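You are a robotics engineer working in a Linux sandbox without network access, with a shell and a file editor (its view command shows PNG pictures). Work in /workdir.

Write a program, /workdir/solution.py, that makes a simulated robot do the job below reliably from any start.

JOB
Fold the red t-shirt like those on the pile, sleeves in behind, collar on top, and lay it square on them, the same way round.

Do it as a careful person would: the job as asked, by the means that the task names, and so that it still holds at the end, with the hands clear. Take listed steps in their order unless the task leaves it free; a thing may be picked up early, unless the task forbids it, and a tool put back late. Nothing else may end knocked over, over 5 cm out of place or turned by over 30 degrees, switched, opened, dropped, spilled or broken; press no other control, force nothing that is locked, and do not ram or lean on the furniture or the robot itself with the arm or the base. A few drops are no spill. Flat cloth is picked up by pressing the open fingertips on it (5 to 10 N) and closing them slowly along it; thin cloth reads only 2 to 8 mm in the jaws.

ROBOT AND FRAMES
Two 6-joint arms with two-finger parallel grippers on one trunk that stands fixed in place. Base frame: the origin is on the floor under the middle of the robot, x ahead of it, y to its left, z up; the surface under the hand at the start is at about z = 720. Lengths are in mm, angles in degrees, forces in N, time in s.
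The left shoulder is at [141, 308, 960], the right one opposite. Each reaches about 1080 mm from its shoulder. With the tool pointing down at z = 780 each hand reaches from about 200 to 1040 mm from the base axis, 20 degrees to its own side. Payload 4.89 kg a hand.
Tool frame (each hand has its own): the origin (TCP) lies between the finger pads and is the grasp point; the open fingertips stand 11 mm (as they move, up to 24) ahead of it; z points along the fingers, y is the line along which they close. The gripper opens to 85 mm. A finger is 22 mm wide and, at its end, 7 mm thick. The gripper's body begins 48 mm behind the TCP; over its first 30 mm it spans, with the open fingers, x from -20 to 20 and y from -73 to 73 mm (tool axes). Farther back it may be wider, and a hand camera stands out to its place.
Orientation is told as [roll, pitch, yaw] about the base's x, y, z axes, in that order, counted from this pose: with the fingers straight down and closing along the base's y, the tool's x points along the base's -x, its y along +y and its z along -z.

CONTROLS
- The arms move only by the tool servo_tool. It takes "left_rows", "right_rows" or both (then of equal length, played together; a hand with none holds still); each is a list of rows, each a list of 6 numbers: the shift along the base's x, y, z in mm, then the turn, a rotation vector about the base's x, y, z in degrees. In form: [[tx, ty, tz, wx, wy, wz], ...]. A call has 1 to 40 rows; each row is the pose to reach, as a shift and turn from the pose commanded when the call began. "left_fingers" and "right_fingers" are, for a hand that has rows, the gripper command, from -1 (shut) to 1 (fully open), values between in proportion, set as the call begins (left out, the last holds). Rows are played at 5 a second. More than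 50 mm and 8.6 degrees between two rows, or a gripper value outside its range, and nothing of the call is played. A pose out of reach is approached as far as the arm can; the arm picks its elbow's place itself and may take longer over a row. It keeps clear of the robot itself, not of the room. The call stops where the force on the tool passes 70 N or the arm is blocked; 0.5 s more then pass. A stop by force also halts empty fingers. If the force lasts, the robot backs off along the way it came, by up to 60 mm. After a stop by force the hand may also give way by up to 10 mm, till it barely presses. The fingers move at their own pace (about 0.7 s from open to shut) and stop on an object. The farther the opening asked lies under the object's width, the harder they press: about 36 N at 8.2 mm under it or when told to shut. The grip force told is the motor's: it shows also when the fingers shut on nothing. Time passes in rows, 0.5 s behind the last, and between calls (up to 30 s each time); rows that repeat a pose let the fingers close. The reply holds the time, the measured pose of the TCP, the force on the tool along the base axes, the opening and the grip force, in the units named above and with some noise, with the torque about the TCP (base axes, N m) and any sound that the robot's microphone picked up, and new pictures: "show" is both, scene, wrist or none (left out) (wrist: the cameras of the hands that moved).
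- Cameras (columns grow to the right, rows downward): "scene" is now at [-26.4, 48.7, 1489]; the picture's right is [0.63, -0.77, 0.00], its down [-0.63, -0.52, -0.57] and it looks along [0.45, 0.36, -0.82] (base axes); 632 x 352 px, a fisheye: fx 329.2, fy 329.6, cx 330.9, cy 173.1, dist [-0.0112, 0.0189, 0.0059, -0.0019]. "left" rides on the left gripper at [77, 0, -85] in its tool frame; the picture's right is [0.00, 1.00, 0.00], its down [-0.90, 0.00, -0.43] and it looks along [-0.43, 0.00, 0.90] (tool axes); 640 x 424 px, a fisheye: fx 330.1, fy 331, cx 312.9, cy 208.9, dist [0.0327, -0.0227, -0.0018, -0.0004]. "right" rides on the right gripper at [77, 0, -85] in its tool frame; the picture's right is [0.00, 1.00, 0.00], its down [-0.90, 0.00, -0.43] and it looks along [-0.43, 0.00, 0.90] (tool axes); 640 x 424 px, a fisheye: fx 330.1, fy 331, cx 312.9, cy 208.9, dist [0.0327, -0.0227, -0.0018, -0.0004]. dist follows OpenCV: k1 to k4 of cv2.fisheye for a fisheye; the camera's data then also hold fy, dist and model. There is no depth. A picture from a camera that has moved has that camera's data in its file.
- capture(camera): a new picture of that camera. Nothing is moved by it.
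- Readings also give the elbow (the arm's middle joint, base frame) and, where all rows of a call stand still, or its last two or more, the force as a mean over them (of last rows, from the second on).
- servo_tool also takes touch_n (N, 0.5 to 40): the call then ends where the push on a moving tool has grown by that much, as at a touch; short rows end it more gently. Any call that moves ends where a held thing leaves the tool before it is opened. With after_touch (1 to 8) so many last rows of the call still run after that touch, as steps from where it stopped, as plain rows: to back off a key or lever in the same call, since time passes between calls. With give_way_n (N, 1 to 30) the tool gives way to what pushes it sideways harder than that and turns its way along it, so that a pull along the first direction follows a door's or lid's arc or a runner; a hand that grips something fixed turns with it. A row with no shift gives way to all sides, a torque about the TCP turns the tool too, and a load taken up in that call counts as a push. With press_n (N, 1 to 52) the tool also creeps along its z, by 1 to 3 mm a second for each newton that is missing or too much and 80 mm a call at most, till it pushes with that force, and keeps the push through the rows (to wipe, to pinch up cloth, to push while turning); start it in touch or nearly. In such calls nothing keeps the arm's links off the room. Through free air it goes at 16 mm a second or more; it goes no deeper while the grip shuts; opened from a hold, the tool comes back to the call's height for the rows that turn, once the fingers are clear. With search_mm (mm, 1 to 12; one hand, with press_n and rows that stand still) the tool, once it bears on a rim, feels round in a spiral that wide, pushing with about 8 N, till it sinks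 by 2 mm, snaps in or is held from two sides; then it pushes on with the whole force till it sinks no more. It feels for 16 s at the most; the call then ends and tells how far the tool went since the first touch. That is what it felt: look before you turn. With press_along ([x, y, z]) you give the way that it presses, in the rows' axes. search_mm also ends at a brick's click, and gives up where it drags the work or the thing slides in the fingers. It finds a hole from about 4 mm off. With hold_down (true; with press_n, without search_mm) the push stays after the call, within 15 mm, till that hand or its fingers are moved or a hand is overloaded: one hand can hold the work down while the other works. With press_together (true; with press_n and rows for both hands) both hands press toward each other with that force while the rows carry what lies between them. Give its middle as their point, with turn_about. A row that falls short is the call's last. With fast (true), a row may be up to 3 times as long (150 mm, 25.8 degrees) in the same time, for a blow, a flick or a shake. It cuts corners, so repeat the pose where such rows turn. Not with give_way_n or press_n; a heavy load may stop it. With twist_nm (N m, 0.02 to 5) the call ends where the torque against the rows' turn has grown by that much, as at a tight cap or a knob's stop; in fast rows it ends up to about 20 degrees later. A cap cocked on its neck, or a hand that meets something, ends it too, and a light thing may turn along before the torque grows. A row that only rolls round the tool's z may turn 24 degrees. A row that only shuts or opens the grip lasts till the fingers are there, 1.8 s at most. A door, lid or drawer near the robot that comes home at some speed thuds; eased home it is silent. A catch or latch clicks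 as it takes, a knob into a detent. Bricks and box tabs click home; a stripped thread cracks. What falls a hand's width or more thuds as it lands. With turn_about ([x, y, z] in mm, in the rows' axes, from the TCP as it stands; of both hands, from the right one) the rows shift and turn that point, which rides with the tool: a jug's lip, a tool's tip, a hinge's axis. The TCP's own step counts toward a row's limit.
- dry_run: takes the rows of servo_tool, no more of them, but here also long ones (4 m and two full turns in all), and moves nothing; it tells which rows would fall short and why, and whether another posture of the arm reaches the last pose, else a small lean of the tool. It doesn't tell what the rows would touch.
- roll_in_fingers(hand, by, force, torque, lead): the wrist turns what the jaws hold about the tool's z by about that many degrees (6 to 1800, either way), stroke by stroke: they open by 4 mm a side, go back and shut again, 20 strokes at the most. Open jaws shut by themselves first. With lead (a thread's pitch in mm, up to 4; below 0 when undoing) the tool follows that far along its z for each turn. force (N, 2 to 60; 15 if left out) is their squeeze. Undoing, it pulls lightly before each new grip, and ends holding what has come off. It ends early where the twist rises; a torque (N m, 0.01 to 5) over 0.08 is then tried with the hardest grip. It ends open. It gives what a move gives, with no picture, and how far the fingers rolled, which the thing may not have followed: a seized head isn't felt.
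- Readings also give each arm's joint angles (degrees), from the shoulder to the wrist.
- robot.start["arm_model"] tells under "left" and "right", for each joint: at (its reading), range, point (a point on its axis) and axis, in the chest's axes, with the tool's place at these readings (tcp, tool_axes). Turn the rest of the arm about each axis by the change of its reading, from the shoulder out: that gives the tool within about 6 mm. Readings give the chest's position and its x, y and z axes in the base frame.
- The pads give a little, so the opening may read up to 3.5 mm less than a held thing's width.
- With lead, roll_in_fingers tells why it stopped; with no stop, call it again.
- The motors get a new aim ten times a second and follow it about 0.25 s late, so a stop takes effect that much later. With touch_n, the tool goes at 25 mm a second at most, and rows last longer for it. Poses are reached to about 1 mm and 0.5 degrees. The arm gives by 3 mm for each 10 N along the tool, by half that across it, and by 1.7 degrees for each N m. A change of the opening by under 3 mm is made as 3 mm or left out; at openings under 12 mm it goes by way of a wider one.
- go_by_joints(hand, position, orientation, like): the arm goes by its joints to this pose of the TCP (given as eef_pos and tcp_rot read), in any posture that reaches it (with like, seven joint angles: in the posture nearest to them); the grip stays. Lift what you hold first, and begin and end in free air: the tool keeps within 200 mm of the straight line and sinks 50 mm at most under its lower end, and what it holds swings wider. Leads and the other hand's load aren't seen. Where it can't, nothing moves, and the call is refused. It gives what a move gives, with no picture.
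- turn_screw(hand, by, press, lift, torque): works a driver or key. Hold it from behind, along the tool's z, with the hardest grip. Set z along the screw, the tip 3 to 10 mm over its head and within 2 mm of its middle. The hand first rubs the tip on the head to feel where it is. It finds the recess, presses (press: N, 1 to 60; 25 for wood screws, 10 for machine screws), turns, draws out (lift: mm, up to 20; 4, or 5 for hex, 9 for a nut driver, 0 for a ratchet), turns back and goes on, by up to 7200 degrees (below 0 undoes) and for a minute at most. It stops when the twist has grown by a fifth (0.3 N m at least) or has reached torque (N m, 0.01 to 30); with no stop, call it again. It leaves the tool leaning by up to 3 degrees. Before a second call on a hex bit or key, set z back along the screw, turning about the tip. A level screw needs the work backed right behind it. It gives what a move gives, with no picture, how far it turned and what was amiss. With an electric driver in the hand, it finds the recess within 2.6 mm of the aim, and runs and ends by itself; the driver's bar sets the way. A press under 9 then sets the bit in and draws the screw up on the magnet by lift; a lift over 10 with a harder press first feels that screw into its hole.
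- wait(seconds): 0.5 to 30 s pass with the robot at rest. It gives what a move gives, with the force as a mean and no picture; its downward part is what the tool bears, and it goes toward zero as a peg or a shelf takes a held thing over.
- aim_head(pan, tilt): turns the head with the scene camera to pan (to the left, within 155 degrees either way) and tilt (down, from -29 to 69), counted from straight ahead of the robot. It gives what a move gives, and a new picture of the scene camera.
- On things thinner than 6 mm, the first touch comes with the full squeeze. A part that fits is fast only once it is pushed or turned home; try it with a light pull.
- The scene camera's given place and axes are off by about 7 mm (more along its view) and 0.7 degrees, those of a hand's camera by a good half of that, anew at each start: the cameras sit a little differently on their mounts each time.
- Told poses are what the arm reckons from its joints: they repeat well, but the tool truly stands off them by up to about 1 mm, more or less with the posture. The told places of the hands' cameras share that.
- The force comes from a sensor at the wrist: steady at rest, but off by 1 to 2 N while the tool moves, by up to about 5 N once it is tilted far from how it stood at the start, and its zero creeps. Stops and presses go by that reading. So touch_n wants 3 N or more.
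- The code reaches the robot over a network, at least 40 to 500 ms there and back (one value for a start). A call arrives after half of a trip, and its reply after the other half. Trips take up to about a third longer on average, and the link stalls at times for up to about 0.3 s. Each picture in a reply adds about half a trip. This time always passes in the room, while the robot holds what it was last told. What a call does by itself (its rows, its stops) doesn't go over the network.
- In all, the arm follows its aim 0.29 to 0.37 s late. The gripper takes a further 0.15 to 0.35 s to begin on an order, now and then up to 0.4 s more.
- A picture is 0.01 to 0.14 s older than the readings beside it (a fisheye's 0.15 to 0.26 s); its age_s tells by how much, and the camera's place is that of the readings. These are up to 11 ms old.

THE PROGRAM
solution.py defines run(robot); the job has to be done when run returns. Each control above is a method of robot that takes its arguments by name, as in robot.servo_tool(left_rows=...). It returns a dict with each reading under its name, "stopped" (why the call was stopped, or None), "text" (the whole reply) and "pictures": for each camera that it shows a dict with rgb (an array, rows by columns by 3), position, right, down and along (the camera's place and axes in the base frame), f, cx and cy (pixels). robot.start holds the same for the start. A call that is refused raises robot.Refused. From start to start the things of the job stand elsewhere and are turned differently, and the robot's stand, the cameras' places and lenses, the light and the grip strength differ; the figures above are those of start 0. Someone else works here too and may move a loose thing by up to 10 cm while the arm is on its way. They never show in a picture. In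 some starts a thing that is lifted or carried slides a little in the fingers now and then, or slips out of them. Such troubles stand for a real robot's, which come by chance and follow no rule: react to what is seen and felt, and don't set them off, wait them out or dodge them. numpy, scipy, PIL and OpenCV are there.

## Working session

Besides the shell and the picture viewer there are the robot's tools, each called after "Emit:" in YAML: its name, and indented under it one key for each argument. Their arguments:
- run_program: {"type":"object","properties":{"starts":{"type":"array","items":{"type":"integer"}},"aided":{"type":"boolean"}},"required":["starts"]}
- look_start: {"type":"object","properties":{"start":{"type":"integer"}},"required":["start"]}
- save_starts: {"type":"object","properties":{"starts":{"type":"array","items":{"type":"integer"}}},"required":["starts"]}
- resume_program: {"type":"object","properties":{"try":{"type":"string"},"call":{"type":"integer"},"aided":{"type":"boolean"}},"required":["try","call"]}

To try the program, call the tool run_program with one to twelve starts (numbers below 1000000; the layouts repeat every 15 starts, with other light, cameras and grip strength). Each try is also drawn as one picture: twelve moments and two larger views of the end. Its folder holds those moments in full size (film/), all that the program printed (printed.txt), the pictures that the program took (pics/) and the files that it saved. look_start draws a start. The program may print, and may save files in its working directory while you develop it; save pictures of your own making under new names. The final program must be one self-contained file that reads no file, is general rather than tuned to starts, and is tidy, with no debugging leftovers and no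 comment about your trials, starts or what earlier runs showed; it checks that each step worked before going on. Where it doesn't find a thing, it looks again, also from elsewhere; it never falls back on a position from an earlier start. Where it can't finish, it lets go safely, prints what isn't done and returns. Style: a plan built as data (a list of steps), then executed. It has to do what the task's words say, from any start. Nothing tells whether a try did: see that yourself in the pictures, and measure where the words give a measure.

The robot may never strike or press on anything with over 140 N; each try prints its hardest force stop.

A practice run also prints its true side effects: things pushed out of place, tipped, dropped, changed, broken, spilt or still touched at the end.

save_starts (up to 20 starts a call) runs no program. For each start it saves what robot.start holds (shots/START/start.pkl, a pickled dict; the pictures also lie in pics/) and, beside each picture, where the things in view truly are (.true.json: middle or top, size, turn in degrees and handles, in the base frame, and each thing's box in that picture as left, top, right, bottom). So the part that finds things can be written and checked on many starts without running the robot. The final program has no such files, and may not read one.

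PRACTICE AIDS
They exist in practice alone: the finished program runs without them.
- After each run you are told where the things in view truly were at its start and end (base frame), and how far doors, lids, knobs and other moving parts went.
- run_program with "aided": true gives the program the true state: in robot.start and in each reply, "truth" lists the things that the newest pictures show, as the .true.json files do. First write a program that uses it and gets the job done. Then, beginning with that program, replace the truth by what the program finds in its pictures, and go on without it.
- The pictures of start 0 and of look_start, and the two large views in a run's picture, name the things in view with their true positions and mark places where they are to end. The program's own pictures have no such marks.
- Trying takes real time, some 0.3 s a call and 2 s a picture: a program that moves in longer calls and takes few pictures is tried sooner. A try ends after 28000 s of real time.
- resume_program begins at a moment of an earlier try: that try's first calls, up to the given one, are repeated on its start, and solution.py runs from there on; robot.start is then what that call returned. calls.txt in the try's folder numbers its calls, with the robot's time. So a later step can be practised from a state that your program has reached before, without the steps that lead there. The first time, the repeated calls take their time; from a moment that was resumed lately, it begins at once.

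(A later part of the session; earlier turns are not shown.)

```bash
cd /workdir && cat src/40_vision* src/45_shapes* src/50_eyes*
```

```text
# ---------------------------------------------------------------- pictures

def box_corners(x, y, z):
    return np.array(list(itertools.product(x, y, z)), float)


class Picture:
    """A fisheye picture and the camera that took it."""

    def __init__(self, data, hand_pose=None, opening=OPEN):
        self.rgb = np.asarray(data["rgb"])
        self.origin = np.array(data["position"], float)
        self.axes = np.array([data["right"], data["down"], data["along"]], float)
        self.focal = np.array([data["f"], data.get("fy", data["f"])])
        self.centre = np.array([data["cx"], data["cy"]])
        self.dist = np.r_[np.array(data.get("dist", np.zeros(4)))[::-1], 1.0]
        self.clear = np.zeros(self.rgb.shape[:2], np.uint8)
        cv2.circle(self.clear, tuple(self.centre.astype(int)), int(self.focal[0]), 1, -1)
        self.clear[[0, -1]] = self.clear[:, [0, -1]] = 0
        if hand_pose is not None:
            for box in self.gripper_boxes(opening):
                shadow = self.project(hand_pose[:3] + box @ tool_axes(hand_pose).T)
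                cv2.fillConvexPoly(self.clear, cv2.convexHull(shadow.astype(np.int32)), 0)

    @staticmethod
    def gripper_boxes(opening):
        pad, tip = opening / 2, fingertip_reach(opening)
        yield box_corners((-22, 22), (-80, 80), (-80, -52))
        for side in (1, -1):
            yield box_corners((-14, 14), side * np.array([pad - 5, pad + 16]), (-30, tip + 5))
            yield box_corners((-20, 20), side * np.array([pad - 15, pad + 34]), (-60, -20))

    def _bent(self, angle):
        return angle * np.polyval(self.dist, angle ** 2)

    def project(self, points):
        v = (points - self.origin) @ self.axes.T
        radius = norm(v[..., :2]) + 1e-9
        angle = np.minimum(np.arctan2(radius, v[..., 2]), 1.45)
        return self.centre + self.focal * v[..., :2] * (self._bent(angle) / radius)[..., None]

    def rays(self, pixels):
        q = (pixels - self.centre) / self.focal
        angle = bent = norm(q)
        for _ in range(6):
            angle = angle + bent - self._bent(angle)
        return np.concatenate([unit(q) * np.sin(angle)[..., None], np.cos(angle)[..., None]], -1) @ self.axes

    def on_plane(self, pixels, z):
        rays = self.rays(pixels)
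        return self.origin[:2] + rays[..., :2] * ((z - self.origin[2]) / rays[..., 2:])


class TopView:
    """Pictures laid out on a level plane, rows along x and columns along y; earlier pictures lie on top."""

    def __init__(self, pictures, middle, half, z, cell):
        self.cell, self.z, self.origin = cell, z, np.asarray(middle, float) - half
        ticks = np.arange(0, 2 * half, cell)
        points = np.stack(np.meshgrid(ticks + self.origin[0], ticks + self.origin[1], [z], indexing="ij"), -1)[:, :, 0]
        self.rgb = np.zeros(points.shape, np.uint8)
        self.seen = np.zeros(points.shape[:2], bool)
        for picture in pictures:
            pixels = picture.project(points).astype(np.float32)
            fresh = (cv2.remap(picture.clear, pixels, None, cv2.INTER_NEAREST) > 0) & ~self.seen
            self.rgb[fresh] = cv2.remap(picture.rgb, pixels, None, cv2.INTER_LINEAR)[fresh]
            self.seen |= fresh
        self.colours, self.grid = Colours(self.rgb), points[..., :2]

    def place(self, cells):
        return self.origin + self.cell * np.asarray(cells, float)

    def cells(self, places):
        return (np.asarray(places) - self.origin) / self.cell

    def points(self, mask):
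        return self.place(np.argwhere(mask))

    def sample(self, values, places):
        cells = np.moveaxis(self.cells(places), -1, 0)
        return ndimage.map_coordinates(values, cells, output=float, order=1, mode="nearest")

    def cut_off(self, mask):
        """The places where a patch runs out of sight."""
        return self.points(mask & ndimage.binary_dilation(~self.seen, iterations=3, border_value=1))

    def outline(self, mask):
        contours, _ = cv2.findContours(mask.astype(np.uint8), cv2.RETR_EXTERNAL, cv2.CHAIN_APPROX_NONE)
        ring = self.place(max(contours, key=len)[:, 0, ::-1])
        ring = ndimage.gaussian_filter1d(ring, 1.5, axis=0, mode="wrap")
        if dot(left_of(ring), np.roll(ring, -1, 0)).sum() < 0:
            ring = ring[::-1]
        return Outline(resampled(np.vstack([ring, ring[:1]]), Outline.STEP)[:-1])


def resampled(line, step):
    length = np.r_[0, np.cumsum(norm(np.diff(line, axis=0)))]
    ticks = np.linspace(0, length[-1], max(int(round(length[-1] / step)), 1) + 1)
    return np.stack([np.interp(ticks, length, part) for part in line.T], -1)


class Colours:
    """Sorts the cells of a view by colour, relative to how the mat looks in it."""

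    def __init__(self, rgb):
        smooth = cv2.GaussianBlur(rgb.astype(np.float32) / 255, (0, 0), 0.8)
        self.hue, self.saturation, self.value = hue, saturation, value = np.moveaxis(
            cv2.cvtColor(smooth, cv2.COLOR_RGB2HSV), -1, 0)
        self.red = (abs(wrap(hue + 3)) < 19) & (saturation > 0.28) & (value > 0.08)
        blue = (abs(hue - 214) < 19) & (saturation > 0.2) & (value > 0.08)
        mat_hue, mat_saturation = (np.median(hue[blue]), np.percentile(saturation[blue], 70)) if blue.any() else (210, 0.5)
        self.mat = (abs(hue - mat_hue) < 12) & (saturation > 0.68 * mat_saturation) & (value > 0.08)
        self.dyed = (abs(wrap(hue - mat_hue)) > 13) & (saturation > 0.3) & (value > 0.15) & ~self.red


def largest_patch(mask, cleaning=1):
    labels, count = ndimage.label(ndimage.binary_opening(mask, iterations=cleaning))
    if count == 0:
        return labels > 0
    return labels == 1 + np.argmax(np.bincount(labels.ravel())[1:])


def hull_of(mask):
    hull = np.zeros(mask.shape, np.uint8)
    cv2.fillConvexPoly(hull, cv2.convexHull(cv2.findNonZero(mask.astype(np.uint8))), 1)
    return hull > 0


# ---------------------------------------------------------------- shapes

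class Frame:
    """A place on the table with a direction: `along` runs that way and `across` to its left."""

    def __init__(self, origin, forward):
        self.origin, self.forward = np.asarray(origin, float), np.asarray(forward, float)

    def local(self, xy):
        return np.stack([dot(xy - self.origin, self.forward), dot(xy - self.origin, left_of(self.forward))], -1)

    def at(self, along, across=0.0):
        along, across = np.asarray(along)[..., None], np.asarray(across)[..., None]
        return self.origin + along * self.forward + across * left_of(self.forward)


class Rectangle(Frame):
    def __init__(self, middle, forward, length, width):
        super().__init__(middle, forward)
        self.size = np.array([length, width])

    def distance(self, xy):
        outside = abs(self.local(xy)) - self.size / 2
        return norm(np.maximum(outside, 0)) + np.minimum(outside.max(-1), 0)

    def local_corners(self):
        return self.size / 2 * [[1, 1], [-1, 1], [-1, -1], [1, -1]]

    def corners(self):
        return self.at(*self.local_corners().T)

    def facing(self, direction):
        """The same rectangle, with the side that lies most nearly that way as its front."""
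        turns = int(np.round(wrap(bearing(direction) - bearing(self.forward)) / 90))
        return Rectangle(self.origin, heading(bearing(self.forward) + 90 * turns), *np.roll(self.size, turns))

    @staticmethod
    def fitted(ring):
        """The rectangle that most of an outline runs along."""
        middle, size, angle = cv2.minAreaRect(ring.astype(np.float32))
        fit = np.r_[middle, angle, size]
        for slack in (12.0, 3.0):
            fit = optimize.least_squares(lambda q: Rectangle(q[:2], heading(q[2]), *q[3:]).distance(ring), fit,
                                         loss="cauchy", f_scale=slack).x
        return Rectangle(fit[:2], heading(fit[2]), *fit[3:])

    def reaching(self, ring):
        """The same rectangle with its front moved to the foremost point of an outline."""
        back, front = -self.size[0] / 2, self.local(ring)[:, 0].max()
        return Rectangle(self.at((back + front) / 2), self.forward, front - back, self.size[1])


def folded_shape(ring):
    """The rectangle round a folded shirt, whose front is the side with the hollow of the neck."""
    box = Rectangle.fitted(ring)
    sides = [box.facing(heading(bearing(box.forward) + turn)) for turn in (0, 90, 180, 270)]

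    def hollow(side):
        along, across = side.local(ring).T
        near, share = along > side.size[0] / 4, abs(across) / side.size[1]
        return along[near & (share > 0.2) & (share < 0.36)].max(initial=0) - along[near & (share < 0.08)].max(initial=0)

    return max(sides, key=hollow).reaching(ring)


class Outline:
    """A closed, counter-clockwise line of points STEP apart."""

    STEP = 4.0

    def __init__(self, ring):
        self.ring, self.tree = ring, cKDTree(ring)
        self.outward = -left_of(unit(np.roll(ring, -2, 0) - np.roll(ring, 2, 0)))
        self.before = bearing(np.roll(ring, 2, 0) - np.roll(ring, 10, 0))
        self.after = bearing(np.roll(ring, -10, 0) - np.roll(ring, -2, 0))
        self.turn = wrap(bearing(np.roll(ring, -7, 0) - ring) - bearing(ring - np.roll(ring, 7, 0)))
        self.corners = np.flatnonzero((self.turn > 35) & (self.turn == ndimage.maximum_filter1d(self.turn, 11, mode="wrap")))

    def nearest(self, xy):
        return self.ring[self.tree.query(xy)[1]]

    def nearest_corner(self, xy):
        return min(self.ring[self.corners], key=lambda corner: norm(corner - xy))

    def farthest(self, direction):
        return self.ring[np.argmax(self.ring @ direction)]

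    def straight_from(self, index):
        """How far the outline runs straight on from one of its points, on the side where that is farther."""
        lengths = []
        for way in (1, -1):
            run = self.ring[(index + way * np.arange(3, 55)) % len(self.ring)]
            off_chord = abs((run - run[0]) @ left_of(unit(run - run[0])).T)
            lengths.append(self.STEP * np.argmax(np.r_[np.triu(off_chord).max(0) > 12, True]))
        return max(lengths)

    def edge(self, frame, outward, within):
        """The straight line along the part that faces one way and lies within bounds in a frame.

        Gives it as a frame that faces outward, and how far that part stands out from it.
        """
        local = frame.local(self.ring)
        part = self.ring[(self.outward @ outward > 0.3) & (local > within[0]).all(1) & (local < within[1]).all(1)]
        if len(part) < 10:
            raise Trouble("an edge of the shirt is not where it should be")
        *way, x, y = cv2.fitLine(part.astype(np.float32), cv2.DIST_HUBER, 2.0, 0.01, 0.01).ravel()
        line = Frame((x, y), left_of(way) * np.sign(left_of(way) @ outward))
        return line, line.local(part)[:, 0].max()


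class Pattern:
    """The outline of the shirt lying flat, in a frame that runs from the middle of the hem to the collar."""

    HEM, ARMPIT, CUFF, TIP, HORN, NAPE = np.array([(0, 160), (262, 160), (238, 203), (320, 250), (428, 54), (412, 0)], float)

    def __init__(self, drawn_in=0.0):
        seam, self.corner = (self.TIP + self.HORN) / 2, self.HEM - (0, drawn_in)
        half = [("hem", (0, 0), self.corner), ("side", self.corner, self.ARMPIT - (40, drawn_in / 2)),
                ("cuff", self.CUFF, self.TIP), ("sleeve", self.TIP, seam), ("shoulder", seam, self.HORN),
                ("neck", self.HORN, self.NAPE)]
        points, outward, parts = [], [], []
        for (name, start, end), side in itertools.product(half, (1, -1)):
            line = resampled(np.array([start, end], float), 9.0)
            points.append((line[1:] + line[:-1]) / 2 * (1, side))
            outward += [left_of(unit(line[-1] - line[0])) * (1, side)] * len(points[-1])
            parts += [(name, side)] * len(points[-1])
        self.points, self.outward, self.parts = np.vstack(points), np.array(outward), parts

    def chosen(self, names, sides=(1, -1)):
        return np.array([name in names and side in sides for name, side in self.parts])

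    def _agreement(self, outline, origins, angles, use):
        frames = Frame(origins[:, None], heading(angles)[:, None])
        points = frames.at(*self.points[use].T)
        outward = frames.at(*self.outward[use].T) - frames.origin
        distance, index = outline.tree.query(points)
        facing = np.clip((dot(outward, outline.outward[index]) - 0.6) / 0.25, 0, 1)
        return points, outward, dot(outline.ring[index] - points, outward), distance, facing

    def agreement(self, outline, frame, use, slack=8.0):
        """Which share of these parts of the pattern runs along the outline."""
        *_, distance, facing = self._agreement(outline, frame.origin[None], bearing(frame.forward)[None], use)
        return float(np.mean(facing * np.exp(-(distance / slack) ** 4)))

    def _settled(self, outline, origins, angles, use):
        for slack in (25, 25, 20, 15, 12, 9, 7, 7):
            points, outward, off, distance, facing = self._agreement(outline, origins, angles, use)
            weight = facing * np.exp(-(distance / slack) ** 2)
            centres = points.mean(1)
            effect = np.dstack([outward, dot(left_of(points - centres[:, None]), outward) / 200])
            normal = np.einsum("hn,hni,hnj->hij", weight, effect, effect) + 0.3 * np.eye(3)
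            step = np.linalg.solve(normal, np.einsum("hn,hni,hn->hi", weight, effect, off)[..., None])[..., 0]
            origins = origins + step[:, :2] + left_of(origins - centres) * step[:, 2:] / 200
            angles = angles + np.degrees(step[:, 2] / 200)
        return origins, angles

    def refit(self, outline, frame, use):
        """The frame near this one in which these parts of the pattern lie on the outline."""
        origins, angles = self._settled(outline, frame.origin[None], bearing(frame.forward)[None], use)
        return Frame(origins[0], heading(angles[0]))

    def match(self, outline, anchors, use, stray):
        """Lay parts of the pattern on the outline, trying each anchor on each corner. Gives the best frame and score."""
        origins, angles = [], []
        for (anchor, before, after), corner in itertools.product(anchors, outline.corners):
            for angle in (outline.before[corner] - bearing(anchor - before), outline.after[corner] - bearing(after - anchor)):
                origins.append(outline.ring[corner] - Frame((0, 0), heading(angle)).at(*anchor))
                angles.append(angle)
        if not angles:
            return Frame(outline.ring[0], (1, 0)), 0.0
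        origins, angles = self._settled(outline, np.array(origins), np.array(angles), use)
        *_, distance, facing = self._agreement(outline, origins, angles, use)
        scores = np.mean(facing * np.exp(-(distance / 8.0) ** 4), 1)
        along, across = np.moveaxis(Frame(origins[:, None], heading(angles)[:, None]).local(outline.ring), -1, 0)
        scores -= np.mean(stray(along, across), 1)
        best = np.argmax(scores)
        return Frame(origins[best], heading(angles[best])), float(scores[best])

    @staticmethod
    def _anchor(corner, toward_hem, toward_neck, side):
        corner, before, after = (np.array(p) * (1, side) for p in (corner, toward_neck, toward_hem))
        return (corner, before, after) if side > 0 else (corner, after, before)

    @classmethod
    def find_hem(cls, outline):
        """The frame and score of the hem with the sides next to it. Its corners may be drawn in a little."""
        def stray(along, across):
            return 2 * ((along < -20) | (along < 170) & (abs(across) > cls.HEM[1] + 25))

        found = []
        for pattern in map(cls, (0.0, 7.0, 14.0)):
            anchors = [cls._anchor(pattern.corner, (0, 0), cls.ARMPIT, side) for side in (1, -1)]
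            found.append(pattern.match(outline, anchors, pattern.chosen(("hem", "side")), stray))
        return max(found, key=lambda match: match[1])

    def find_sleeve(self, outline):
        """The frame, score and side of the sleeve that best shows with its shoulder and the neck."""
        found = []
        for side in (1, -1):
            use = self.chosen(("cuff", "sleeve", "shoulder"), (side,)) | self.chosen(("neck",))
            anchors = [self._anchor(self.TIP, self.CUFF, self.HORN, side), self._anchor(self.CUFF, self.ARMPIT, self.TIP, side)]
            found.append(self.match(outline, anchors, use, lambda along, across: along > self.HORN[0] + 30) + (side,))
        return max(found, key=lambda match: match[1])


# ---------------------------------------------------------------- looking

class Shirt:
    """The red shirt as a view from above shows it."""

    def __init__(self, view):
        colours, self.view = view.colours, view
        red = largest_patch(colours.red)
        if red.sum() * view.cell ** 2 < 8000:
            raise Trouble("the red shirt is not in sight")
        pale = (colours.saturation < 0.24) | (abs(colours.hue - 45) < 20)
        printed = pale & hull_of(red) & (colours.value > 0.9 * np.median(colours.value[red]))
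        printed = ndimage.binary_opening(printed, iterations=2)
        self.mask = ndimage.binary_fill_holes(largest_patch(red | ndimage.binary_dilation(printed)))
        self.points, self.outline = view.points(self.mask), view.outline(self.mask)
        self.area = len(self.points) * view.cell ** 2
        self.print_area = (printed & self.mask).sum() * view.cell ** 2
        self.middle = (self.points.min(0) + self.points.max(0)) / 2

    def depth(self, places):
        """How far inside the outline these places lie; below zero outside it."""
        inside, outside = (ndimage.distance_transform_edt(mask) for mask in (self.mask, ~self.mask))
        return self.view.sample(inside - outside, places) * self.view.cell

    def inside(self, tip, by=18.0):
        """A place just inside a tip of the outline, and the way that the tip points."""
        out = unit(tip - self.points[norm(self.points - tip) < 45].mean(0))
        return tip - by * out, out

    def bulk(self, tip):
        """Which share of the ground round a tip is covered: little where a thin corner sticks out."""
        return np.sum(norm(self.points - tip) < 55) * self.view.cell ** 2 / (np.pi * 55 ** 2)

    def tips(self):
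        """The corners of the outline. First come thin ones with a straight flank, as a sleeve or the hem has."""
        outline = self.outline
        return outline.ring[sorted(outline.corners, key=lambda i: self.bulk(outline.ring[i]) - 0.0015 * outline.straight_from(i))]


class Eyes:
    """Takes pictures with the hands' cameras and finds things in them."""

    def __init__(self, hands):
        self.hands, self.room = hands, hands.room
        start = hands.reading["pictures"]
        self.mount = {hand: (start[hand]["position"] - hands.at[hand][:3]) @ tool_axes(hands.at[hand])
                      for hand in HANDS}
        self.first_pictures = [Picture(start[name], hands.at.get(name)) for name in (*HANDS, "scene")]
        self.error = {hand: np.zeros(2) for hand in HANDS}
        self.asides = itertools.cycle((0.0, -20.0, 20.0))

    def picture(self, hand):
        at = self.hands.at[hand]
        picture = Picture(self.hands.robot.capture(camera=hand)["pictures"][hand], at, self.hands.opening(hand))
        picture.origin[:2] -= self.error[hand] @ [heading(at[3]), heading(at[3] + 90)]
        return picture

    def pose_with_camera_at(self, hand, xy, z, yaw, lean=(0.0, 0.0)):
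        p = pose(xy, z, yaw, lean)
        p[:2] -= (tool_axes(p) @ self.mount[hand])[:2]
        return p

    def within_reach(self, hand, xy, reach=560.0):
        base = self.hands.arms[hand].base[:2]
        return base + unit(xy - base) * np.clip(norm(xy - base), 300, reach)

    def look_pose(self, hand, target, forward, aside=0.0, z=LOOK_Z):
        """A pose that has the target in the middle of the part of the picture that the fingers leave free."""
        height = z + 85 - TABLE
        camera = self.within_reach(hand, target - 0.2 * height * forward + aside * left_of(forward),
                                   560 + 0.8 * (LOOK_Z - z))
        slant = unit(target - camera) * np.degrees(np.arctan2(norm(target - camera), height))
        p = self.pose_with_camera_at(hand, camera, z, bearing(forward), slant - 17 * forward)
        return self.hands.arms[hand].leaning_to_reach(p)

    def look(self, target):
        """A picture of a place from either hand; the one from more nearly above comes first."""
        forward = unit(target)
        options = [{hand: self.look_pose(hand, target, forward, apart * self.hands.arms[hand].side) for hand in HANDS}
                   for apart in (120, 160, 210, 280, 360)]
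        goals = max(options, key=lambda option: min(self.room.for_hands(option), 5))
        self.hands.travel(goals, grips=dict.fromkeys(HANDS, OPEN))
        return sorted(map(self.picture, HANDS), key=lambda picture: norm(picture.origin[:2] - target))

    def look_closely(self, target):
        """One picture from nearer by, with the other hand out of the way."""
        hand = min(HANDS, key=lambda hand: norm(self.hands.arms[hand].base[:2] - target))
        forward = unit(target - self.hands.arms[hand].base[:2])
        self.hands.travel({hand: self.look_pose(hand, target, forward, z=1130.0)}, grips=dict.fromkeys(HANDS, OPEN))
        return self.picture(hand)

    def look_round(self):
        """Pictures of the whole work surface, from elsewhere than the last time."""
        pictures, aside = [], next(self.asides)
        for back, turn in ((0, 0), (35, 0), (0, -45)):
            goals = {hand: self.room.rest_pose(hand, aside) for hand in HANDS}
            for hand, goal in goals.items():
                goal[2:] += [-2 * back, turn * self.hands.arms[hand].side, *(-back * heading(goal[3]))]
            self.hands.travel(goals, grips=dict.fromkeys(HANDS, OPEN))
            pictures += map(self.picture, HANDS)
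        return pictures

    def spot_shirt(self, pictures):
        """Roughly where the shirt is: the largest red patch on or against the mat. With none, where to search."""
        view = TopView(pictures, self.room.middle, 900, TABLE, 4.0)
        near_mat = ndimage.distance_transform_edt(~largest_patch(view.colours.mat, 2)) * view.cell < 150
        points = view.points(largest_patch(view.colours.red & near_mat))
        return points.mean(0) if len(points) * view.cell ** 2 > 3000 else self.room.middle

    def shirt(self, near, z=TABLE + 4):
        """The whole shirt from above. Looks again if it isn't where expected or is cut off."""
        for _ in range(4):
            pictures = self.look(near)
            try:
                shirt = Shirt(TopView(pictures, near, 480, z, 2.0))
            except Trouble:
                near = self.spot_shirt(pictures + self.look_round())
                continue
            if norm(shirt.middle - near) > 90:
                near = shirt.middle
                continue
            cut = shirt.view.cut_off(shirt.mask)
            if len(cut):
                shirt = Shirt(TopView(pictures + self.look((cut.mean(0) + near) / 2), shirt.middle, 480, z, 2.0))
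            return shirt
        raise Trouble("the red shirt is not in sight")

    def has_moved(self, shirt, hand):
        """Whether the shirt under a hand no longer lies as it was seen."""
        view = TopView([self.picture(hand)], self.hands.at[hand][:2], 130, shirt.view.z, 3.0)
        depth = shirt.depth(view.grid)
        changed = view.colours.mat & (depth > 20) | view.colours.red & (depth < -50) & (self.room.on_mat(view.grid) > 30)
        return changed.sum() * view.cell ** 2 > 1500

    def mat(self, pictures):
        """The rectangle that most pictures show as mat."""
        votes = 0
        for picture in pictures:
            view = TopView([picture], self.room.middle, 1000, TABLE, 4.0)
            counts = view.seen & (norm(view.grid - picture.origin[:2]) < 850) & (view.grid[..., 0] > PLATE_FRONT - 20)
            votes = votes + counts * np.where(view.colours.mat, 1.0, -0.7)
        patch = largest_patch(votes > 0, 4)
        if patch.sum() * view.cell ** 2 < 3e5:
            raise Trouble("the mat is not in sight")
        return Rectangle.fitted(view.outline(patch).ring)

    def top_of_pile(self, pictures, near, half, z, cell):
        """The view, and the patch of it that the uppermost folded shirt fills."""
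        view = TopView(pictures, near, half, z, cell)
        dyed = view.colours.dyed & (self.room.mat.distance(view.grid) < 15)
        patch = largest_patch(dyed, int(16 / cell))
        if patch.sum() * cell ** 2 < 8000:
            raise Trouble("the pile is not in sight")
        alike = abs(wrap(view.colours.hue - np.median(view.colours.hue[patch]))) < 30
        return view, ndimage.binary_fill_holes(largest_patch(dyed & alike, 2))

    def spot_pile(self, pictures):
        view, patch = self.top_of_pile(pictures, self.room.middle, 800, TABLE + 35, 4.0)
        return view.points(patch).mean(0)

    def pile(self, near):
        """The uppermost folded shirt, with its collar to the front and with its rounded edges, which lie in shade."""
        for _ in range(4):
            picture = self.look_closely(near)
            try:
                view, patch = self.top_of_pile([picture], near, 320, self.room.pile_top - 6, 1.5)
            except Trouble:
                near = self.spot_pile(self.look_round())
                continue
            ring = view.outline(patch).ring
            if not len(view.cut_off(patch)) and norm(ring.mean(0) - near) < 60:
                shape = folded_shape(ring)
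                return Rectangle(shape.origin, shape.forward, *(shape.size + 12))
            near = ring.mean(0)
        raise Trouble("the pile is not wholly in sight")

    def calibrate(self, hand, landmark):
        """Find by how much a camera misplaces things: turned about itself, it has to see the shirt stay put."""
        camera = self.within_reach(hand, landmark - 170 * unit(landmark - self.hands.arms[hand].base[:2]), 580)
        yaws = bearing(landmark - camera) + np.array([-45.0, 45.0])
        views = []
        for yaw in yaws:
            self.hands.travel({hand: self.pose_with_camera_at(hand, camera, LOOK_Z, yaw)})
            views.append(TopView([self.picture(hand)], landmark, 300, TABLE, 1.5))
        first, second = (view.colours.red.astype(np.float32) for view in views)
        inner = np.s_[16:-16, 16:-16]
        both = ndimage.binary_erosion(views[0].seen & views[1].seen, np.ones((33, 33))).astype(np.float32)
        misfit = cv2.matchTemplate(first, second[inner], cv2.TM_SQDIFF, mask=both[inner])
        if misfit.min() < 0.05 * (second * both).sum() - 100:
            shift = 1.5 * (np.array(np.unravel_index(misfit.argmin(), misfit.shape)) - 16)
            turns = [np.array([heading(yaw), heading(yaw + 90)]).T for yaw in yaws]
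            self.error[hand] += np.linalg.solve(turns[0] - turns[1], shift)
```

```bash
cd /workdir && cat src/60_handling*
```

```text
# ---------------------------------------------------------------- handling cloth

def fold_track(line, height, back, drag, resting):
    """The fingertips' track for a fold on the mat: up till the flap hangs free, then down over the flap.

    `line` stands on the fold and faces the part that is to end on top. The fold comes to lie `drag` behind it.
    """
    rise, fall = np.linspace(0, 1, 4), np.linspace(0, 1, 7)
    return pose(line.at(np.r_[back * rise, back - (back + drag) * fall]),
                TABLE + np.r_[height * rise, height + (resting - height) * fall],
                bearing(line.forward) + 90, np.outer(np.r_[0 * rise, fall], line.forward))


def lift_track(line, goal, floor):
    """The fingertips' track that lifts the shirt by its cross fold, on this line, and drapes it over a rectangle."""
    rise, cross, fall = np.linspace(0, 1, 4), np.r_[np.linspace(0, 1, 6)[1:], 1, 1], np.linspace(0, 1, 10)
    rim, hang = goal.size[0] / 2, goal.size[0] - 25
    yaw, turn = bearing(line.forward) + 90, wrap(bearing(goal.forward) - bearing(line.forward))
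    lifted, over = line.at(190), goal.at(rim + 40)
    return np.vstack([pose(line.at(190 * rise), TABLE + (hang + 28) * rise, yaw),
                      pose(lifted + np.outer(cross, over - lifted), max(floor + 20, TABLE + 32) + hang, yaw + turn * cross),
                      pose(goal.at(rim + 40 - (2 * rim + 13) * fall), floor + hang + 10 - (hang - 12) * fall, yaw + turn,
                           np.outer(fall, goal.forward))])


class Haul:
    """A way onto the pile for a folded shirt that one hand draws by its side, near the cross fold.

    The shirt follows as a trailer does. Its axle is led along a curve, which `slack` shapes. Sharp bends would pleat it.
    """

    HITCH, AXLE = 55.0, 150.0

    def __init__(self, packet, room, side, slack):
        self.room, self.side = room, side
        hitch = np.array([-self.HITCH, side * (packet.size[1] / 2 - 22)])
        axle, self.slant = hitch - self.AXLE * unit(hitch), bearing(-hitch)
        first, last = packet.at(*axle)[..., None, :], room.pile.at(*axle - (2, 12 * side))
        leaving, arriving = (heading(bearing(frame.forward) + self.slant)[..., None, :] for frame in (packet, room.pile))
        self.length = norm(last - first)
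        second, third = first - slack[0] * self.length[..., None] * leaving, last + slack[1] * self.length[..., None] * arriving
        s = np.linspace(0, 1, 17)[:, None]
        curve = (1 - s) ** 3 * first + 3 * s * (1 - s) ** 2 * second + 3 * s ** 2 * (1 - s) * third + s ** 3 * last
        self.behind = -unit((1 - s) ** 2 * (second - first) + 2 * s * (1 - s) * (third - second) + s ** 2 * (last - third))
        self.line = curve - self.AXLE * self.behind
        bends = np.radians(abs(wrap(np.diff(bearing(self.behind))))) / norm(np.diff(curve, axis=-2))
        steering = np.degrees(np.arctan(self.AXLE * bends.max(-1)))
        frames = Frame(self.line, heading(bearing(self.behind) - self.slant))
        cloth = np.min([room.on_mat(frames.at(*corner)) for corner in packet.local_corners() - hitch], (0, -1))
        self.merit = np.minimum(cloth + 10, 0) - steering - 0.01 * self.length[..., 0]

    @classmethod
    def all_from(cls, packet, room):
        return [cls(packet, room, side, slack) for side in (1, -1) for slack in itertools.product((0.2, 0.35, 0.5), repeat=2)]

    def track(self):
        """Low over the mat, high enough over the pile's edge, and down again. It begins with the outer finger on the mat."""
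        top, sideways = self.room.pile_top, -self.side * left_of(heading(bearing(self.behind) - self.slant))
        to_go = np.r_[np.cumsum(norm(np.diff(self.line, axis=0))[::-1])[::-1], 0]
        height = np.minimum(np.interp(self.room.pile.distance(self.line), (30, 130), (top + 50, TABLE + 32)),
                            np.interp(to_go, (0, 30, 150), (top + 22, top + 25, top + 50)))
        lean = np.vstack([0.55 * sideways[0], 0.9 * self.behind[1:-1], 0.8 * sideways[-1]])
        return pose(self.line, np.r_[TABLE + 8, height[1:]], np.unwrap(bearing(self.behind), period=360) - self.slant, lean)


class Handling:
    """Pinches cloth up, drapes it and lets go of it."""

    TILT = 28.0

    def __init__(self, hands, eyes):
        self.hands, self.eyes, self.room, self.arms = hands, eyes, hands.room, hands.arms
        self.taken = {}

    def either_way(self, hand, path):
        """A path as it is for the two ways round that a hand can hold the same thing."""
        azimuth = self.arms[hand].azimuth(path[0, :2])
        nearer = azimuth + wrap(path[0, 3] - azimuth, 180)
        return [path + [0, 0, 0, yaw - path[0, 3], 0, 0] for yaw in (nearer, nearer - np.copysign(180, nearer - azimuth))]

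    def shares(self, *paths):
        """Every way to give each path to a hand, as (merit, room, paths by hand); the best comes first."""
        options = []
        for hands in itertools.permutations(HANDS, len(paths)):
            for ways in itertools.product(*map(self.either_way, hands, paths)):
                given, awkward = {}, 0.0
                for hand, way in zip(hands, ways):
                    arm = self.arms[hand]
                    given[hand] = arm.leaning_to_reach(way)
                    extra_lean = norm(given[hand][:, 4:] - way[:, 4:])
                    awkward += (0.03 * abs(way[0, 3] - arm.azimuth(way[0, :2])) + 0.002 * norm(way[0, :2] - arm.base[:2])
                                + 1.5 * extra_lean[0] + 0.2 * extra_lean.max())
                room = self.room.for_hands(given).min()
                options.append((min(room, 35) + 2 * min(room - 8, 0) - awkward, room, given))
        return sorted(options, key=lambda option: -option[0])

    def hover(self, poses, opening):
        """Bring the open fingers over these poses."""
        if any(abs(self.room.pile.distance(p[:2])) < opening / 2 + 8 for p in poses.values()):
            raise NoRoom("the fingers would straddle the pile's edge")
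        self.hands.travel({hand: raised(p, self.room.floor(p[:2]) + fingertip_reach(opening) + 70) for hand, p in poses.items()},
                          grips=dict.fromkeys(poses, opening))

    def pinch(self, poses, shirt, opening):
        """From above these poses, press the open fingertips on the cloth and shut them."""
        hands, lowest = self.hands, TABLE + fingertip_reach(opening)
        if any(self.eyes.has_moved(shirt, hand) for hand in poses):
            raise Missed("the shirt has been moved")
        hands.move({hand: [raised(p, hands.at[hand][2] - 46)] for hand, p in poses.items()})
        for hand, p in poses.items():
            hands.move({hand: [raised(p, lowest - 4)]}, speed=25, touch_n=6)
        self.taken = {hand: raised(hands.at[hand], max(hands.at[hand][2], lowest + 3)) for hand in poses}
        if not hands.move({hand: [p] for hand, p in self.taken.items()}, grips=dict.fromkeys(poses, 0.0)):
            hands.grip(dict.fromkeys(poses, 0.0))
        if min(map(hands.opening, poses)) < 1.0:
            raise Missed("the fingers shut on nothing")

    def carry(self, paths, speed, **options):
        if not self.hands.move(paths, speed, **options) or min(map(self.hands.opening, paths)) < 0.5:
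            raise Trouble("a move with the shirt was stopped, or the shirt slipped")

    def let_go(self, direction, opening):
        """Open the fingers and brush them out over the edge that they held, which flattens it."""
        paths = {}
        for hand in self.taken:
            at = self.hands.at[hand]
            out = at + np.r_[40 * direction, 0, 0, 0, 0]
            paths[hand] = [at] * 4 + [*self.arms[hand].leaning_to_reach([out, raised(out, out[2] + 90)])]
        self.taken = {}
        if not self.hands.move(paths, speed=160, grips=dict.fromkeys(paths, opening)):
            self.put_down()

    def put_down(self):
        """After a mishap: lower what the hands hold to where they took it, let go and rise."""
        hands = self.hands
        if any(norm(hands.at[hand][:3] - p[:3]) > 20 for hand, p in self.taken.items()):
            hands.move({hand: [raised(hands.at[hand], max(hands.at[hand][2], HOVER_Z)), raised(p, HOVER_Z + 50), raised(p, p[2] + 40)]
                        for hand, p in self.taken.items()}, speed=160)
        self.taken = {}
        for hand in HANDS:
            at = hands.at[hand]
            hands.move({hand: [at] * 5 + [raised(at, max(at[2], HOVER_Z + 50))]}, speed=160, grips={hand: 50.0})

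    def lay_out(self, shirt, grip, yaw):
        """Lift the shirt by one place and draw it out on the mat. Gives a frame there that faces along it."""
        room = self.room
        end, angle = room.places()
        way = heading(angle)
        cloth = np.min([room.for_cloth(end - back * way) - wide
                        for back, wide in ((0, 60), (150, 120), (300, 140), (450, 120), (580, 50))], 0)
        end, angle, way, cloth = (part[cloth > min(cloth.max() - 30, -10)] for part in (end, angle, way, cloth))
        both = np.min([room.for_two([end, end - 470 * way], z).max(0) for z in (TABLE + 24, HOVER_Z + 100)], 0)
        best = None
        for hand, arm in self.arms.items():
            last = pose(end, TABLE + 32, arm.azimuth(end) + wrap(angle - arm.azimuth(end), 180))
            high = arm.leaning_to_reach(pose(end - 540 * way, TABLE + 540, last[:, 3]))
            rooms = np.min([cloth, both, room.for_hands({hand: last}), room.for_hands({hand: high}) + 30], 0)
            for (first,) in self.either_way(hand, pose([grip], TABLE + 24, yaw)):
                first = arm.leaning_to_reach(first)
                score = (np.minimum(rooms, 40) + 2 * min(room.for_hands({hand: first}) - 10, 0) - 0.02 * norm(high[:, :2] - grip)
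                         - 0.03 * abs(last[:, 3] - first[3]) - 0.1 * norm(high[:, 4:]) - 2 * norm(first[4:]) - 12 * abs(way[:, 0]))
                i = np.argmax(score)
                if best is None or score[i] > best[0]:
                    best = score[i], hand, first, high[i], last[i], way[i]
        _, hand, first, high, last, way = best
        if room.for_hands({hand: first}) < -10:
            raise NoRoom("no hand gets at this place")
        self.hover({hand: first}, 45)
        self.pinch({hand: first}, shirt, 45)
        low = last + np.r_[-70 * way, 18, 0, 0, 0]
        down = self.arms[hand].leaning_to_reach(high + np.outer(np.linspace(0, 1, 5)[1:], low - high))
        up = self.hands.swing(hand, raised(self.hands.at[hand], 900), high, 0)
        self.carry({hand: np.vstack([up, high, high, down, last])}, 240)
        self.let_go(way, 45)
        return Frame(last[:2], -way)

    def spread(self, shirt, grips, span, drop, flip, wanted):
        """Lift the shirt by two places, pull it taut between them and draw it out on the mat.

        `span` is about how far apart they will be and `drop` how far the shirt hangs. `flip` is what turning it
        over is worth, and `wanted` rates frames on the held edge that face along it. Gives the frame chosen.
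        """
        options = [(merit, Pair(self.arms, {hand: path[0] for hand, path in given.items()}))
                   for merit, room, given in self.shares(*[pose([xy], TABLE + 24, yaw) for xy, yaw in grips]) if room > -3][:4]
        landings = [(merit, pair, *self.landing(pair, shirt, span, drop, flip, wanted)) for merit, pair in options]
        if not any(np.isfinite(landing[2]) for landing in landings):
            raise NoRoom("the hands have no room to lift the shirt by both places")
        _, pair, _, frame, angle = max(landings, key=lambda landing: landing[0] / 2 + landing[2])
        hands, run, top = self.hands, drop + 70, TABLE + drop + 60
        self.hover(pair.first, 40)
        self.pinch(pair.first, shirt, 40)
        self.carry(pair.lifted(frame.at(run), top, angle, np.linspace(0, 1, 5)), 240)
        pull = heading(angle) * max(span + 60 - pair.gap, 30) / 2
        hands.move({hand: [hands.at[hand] + np.r_[arm.side * pull, 0, 0, 0, 0]] for hand, arm in self.arms.items()},
                   speed=50, touch_n=3.5)
        width = norm(tips_of(hands.at["left"]) - tips_of(hands.at["right"])) - 16
        self.carry(pair.at(frame.at(np.r_[np.linspace(run, 60, 5), 0]), np.r_[np.linspace(top, TABLE + 50, 5), TABLE + 30], angle, width), 220)
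        self.let_go(-frame.forward, 45)
        return frame

    def landing(self, pair, shirt, span, drop, flip, wanted):
        """Where best to draw out the shirt that this pair of hands holds: a score, the frame and the hands' line."""
        room, run, top = self.room, drop + 70, TABLE + drop + 60
        lying = np.copysign(1, dot(shirt.points.mean(0) - pair.middle, heading(pair.angle - 90)))
        end, angle = room.places()
        end, angle = end[abs(angle - 90) < 100], angle[abs(angle - 90) < 100]
        flipped = np.repeat([False, True], len(end))
        end, angle = np.tile(end, (2, 1)), np.tile(angle, 2)
        frame = Frame(end, heading(angle - 90 * lying + 180 * flipped))
        cloth = np.min([room.for_cloth(frame.at(back, wide * side)) for side in (-1, 0, 1) for back, wide
                        in ((-35, span / 2), (drop / 3, 200), (drop * 0.7, 250), (drop, 200), (run, 130))], 0)
        keep = (cloth > min(cloth.max() - 30, -15)) & np.isfinite(np.where(flipped, flip, 0))
        frame, angle, cloth, flipped = Frame(end[keep], frame.forward[keep]), angle[keep], cloth[keep], flipped[keep]
        low, high = pair.at(frame.at(-40), TABLE + 24, angle, span), pair.at(frame.at(run), top, angle, span)
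        passed = [pair.lifted(frame.at(run), top, angle, share) for share in (0.0, 0.25, 0.5, 0.75, 1.0)]
        passed += [high, pair.at(frame.at(run / 2), (TABLE + top) / 2, angle, span), pair.at(frame.at(-40), TABLE + 120, angle, span)]
        clear = np.min([room.for_hands(low), *(room.for_hands(poses) + 5 for poses in passed)], 0)
        score = (np.minimum(np.minimum(cloth, clear + 20), 40) + 2 * np.minimum(clear - 10, 0) + wanted(frame) + np.where(flipped, flip, 0)
                 - 0.03 * abs(angle - 90) - 0.02 * abs(angle - pair.angle) - 0.01 * norm(frame.at(run) - pair.middle))
        for hand in HANDS:
            lean = norm(high[hand][:, 4:])
            score -= 0.1 * lean + 0.4 * np.maximum(lean - 25, 0) + 2 * norm(low[hand][:, 4:])
        i = np.argmax(np.where(clear > -12, score, -np.inf))
        return score[i] if clear[i] > -12 else -np.inf, Frame(frame.origin[i], frame.forward[i]), angle[i]

    def ways_along(self, track, offsets):
        """The hands' paths for holding a ridge at these offsets along it, with their room; the best come first.

        The track's lean is a share of TILT. Where the hands need room they tilt less, lean apart or lean to one side.
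        """
        along, lifted = heading(track[:, 3]), np.arange(len(track))[:, None] > 0
        aside = along * np.interp(np.arange(len(track)), (0, len(track) / 2), (0, 1))[:, None]
        options = []
        for sway in (0, 12, -12, 24, -24):
            for share, parted in itertools.product((1.0, 0.5, 0.0), (0, 8, 16) if len(offsets) > 1 else (0,)):
                lean = np.where(lifted, share, 1) * self.TILT * track[:, 4:] + sway * aside
                merit, room, given = self.shares(*(with_tips_at(track[:, :2] + offset * along, track[:, 2], track[:, 3],
                                                                lean - parted * np.sign(offset) * along * lifted)
                                                   for offset in offsets))[0]
                options.append((merit + 12 * share - parted - abs(sway) / 2, room, given))
            if not -120 < max(room for _, room, _ in options) < 5:
                break
        return [option[1:] for option in sorted(options, key=lambda option: -option[0])]

    def follow(self, shirt, track, offsets, opening):
        """Pinch up a ridge at these offsets along it, take it along a track and let go of it."""
        leaving = -unit(track[-1, 4:])
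        track = np.vstack([track, track[-1] + np.r_[40 * leaving, 0, 0, 0, 0]])
        for room, given in self.ways_along(track, offsets)[:4]:
            if room > -15:
                first = {hand: path[0] for hand, path in given.items()}
                self.hover(first, opening)
                if self.hands.can_follow(given):
                    self.pinch(first, shirt, opening)
                    self.carry({hand: path[1:-1] for hand, path in given.items()}, 135, spin=35)
                    return self.let_go(leaving, 30)
        raise NoRoom("the hands have no room for this fold")

    def feel_height(self, xy, above):
        """The height at which shut fingertips meet something as they come down on a place."""
        (hand, (p,)), = self.shares(with_tips_at([xy], above, bearing(xy)))[0][2].items()
        self.hands.travel({hand: p}, grips={hand: 0.0})
        touched = not self.hands.move({hand: [p - [0, 0, above - TABLE - 10, 0, 0, 0]]}, speed=9, touch_n=3.5)
        height = tips_of(self.hands.at[hand])[2]
        self.hands.move({hand: [p]})
        if not touched:
            raise Trouble("the pile is not where it was seen")
        return height + 1


class Pair:
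    """Two hands that hold the cloth and move as one."""

    def __init__(self, arms, first):
        self.arms, self.first = arms, first
        between = first["left"][:2] - first["right"][:2]
        self.middle, self.gap, self.angle = first["right"][:2] + between / 2, norm(between), 90 + wrap(bearing(between) - 90)

    def at(self, middle, z, angle, width):
        return {hand: arm.leaning_to_reach(pose(middle + arm.side * width / 2 * heading(angle), z, self.first[hand][3] + angle - self.angle))
                for hand, arm in self.arms.items()}

    def lifted(self, middle, z, angle, share):
        """The poses at some share of the way from where the cloth was taken up to this place."""
        return self.at(self.middle + (middle - self.middle) * np.asarray(share)[..., None], np.interp(share, (0, 0.7), (HOVER_Z, z)),
                       self.angle + (angle - self.angle) * share, self.gap - 10)
```

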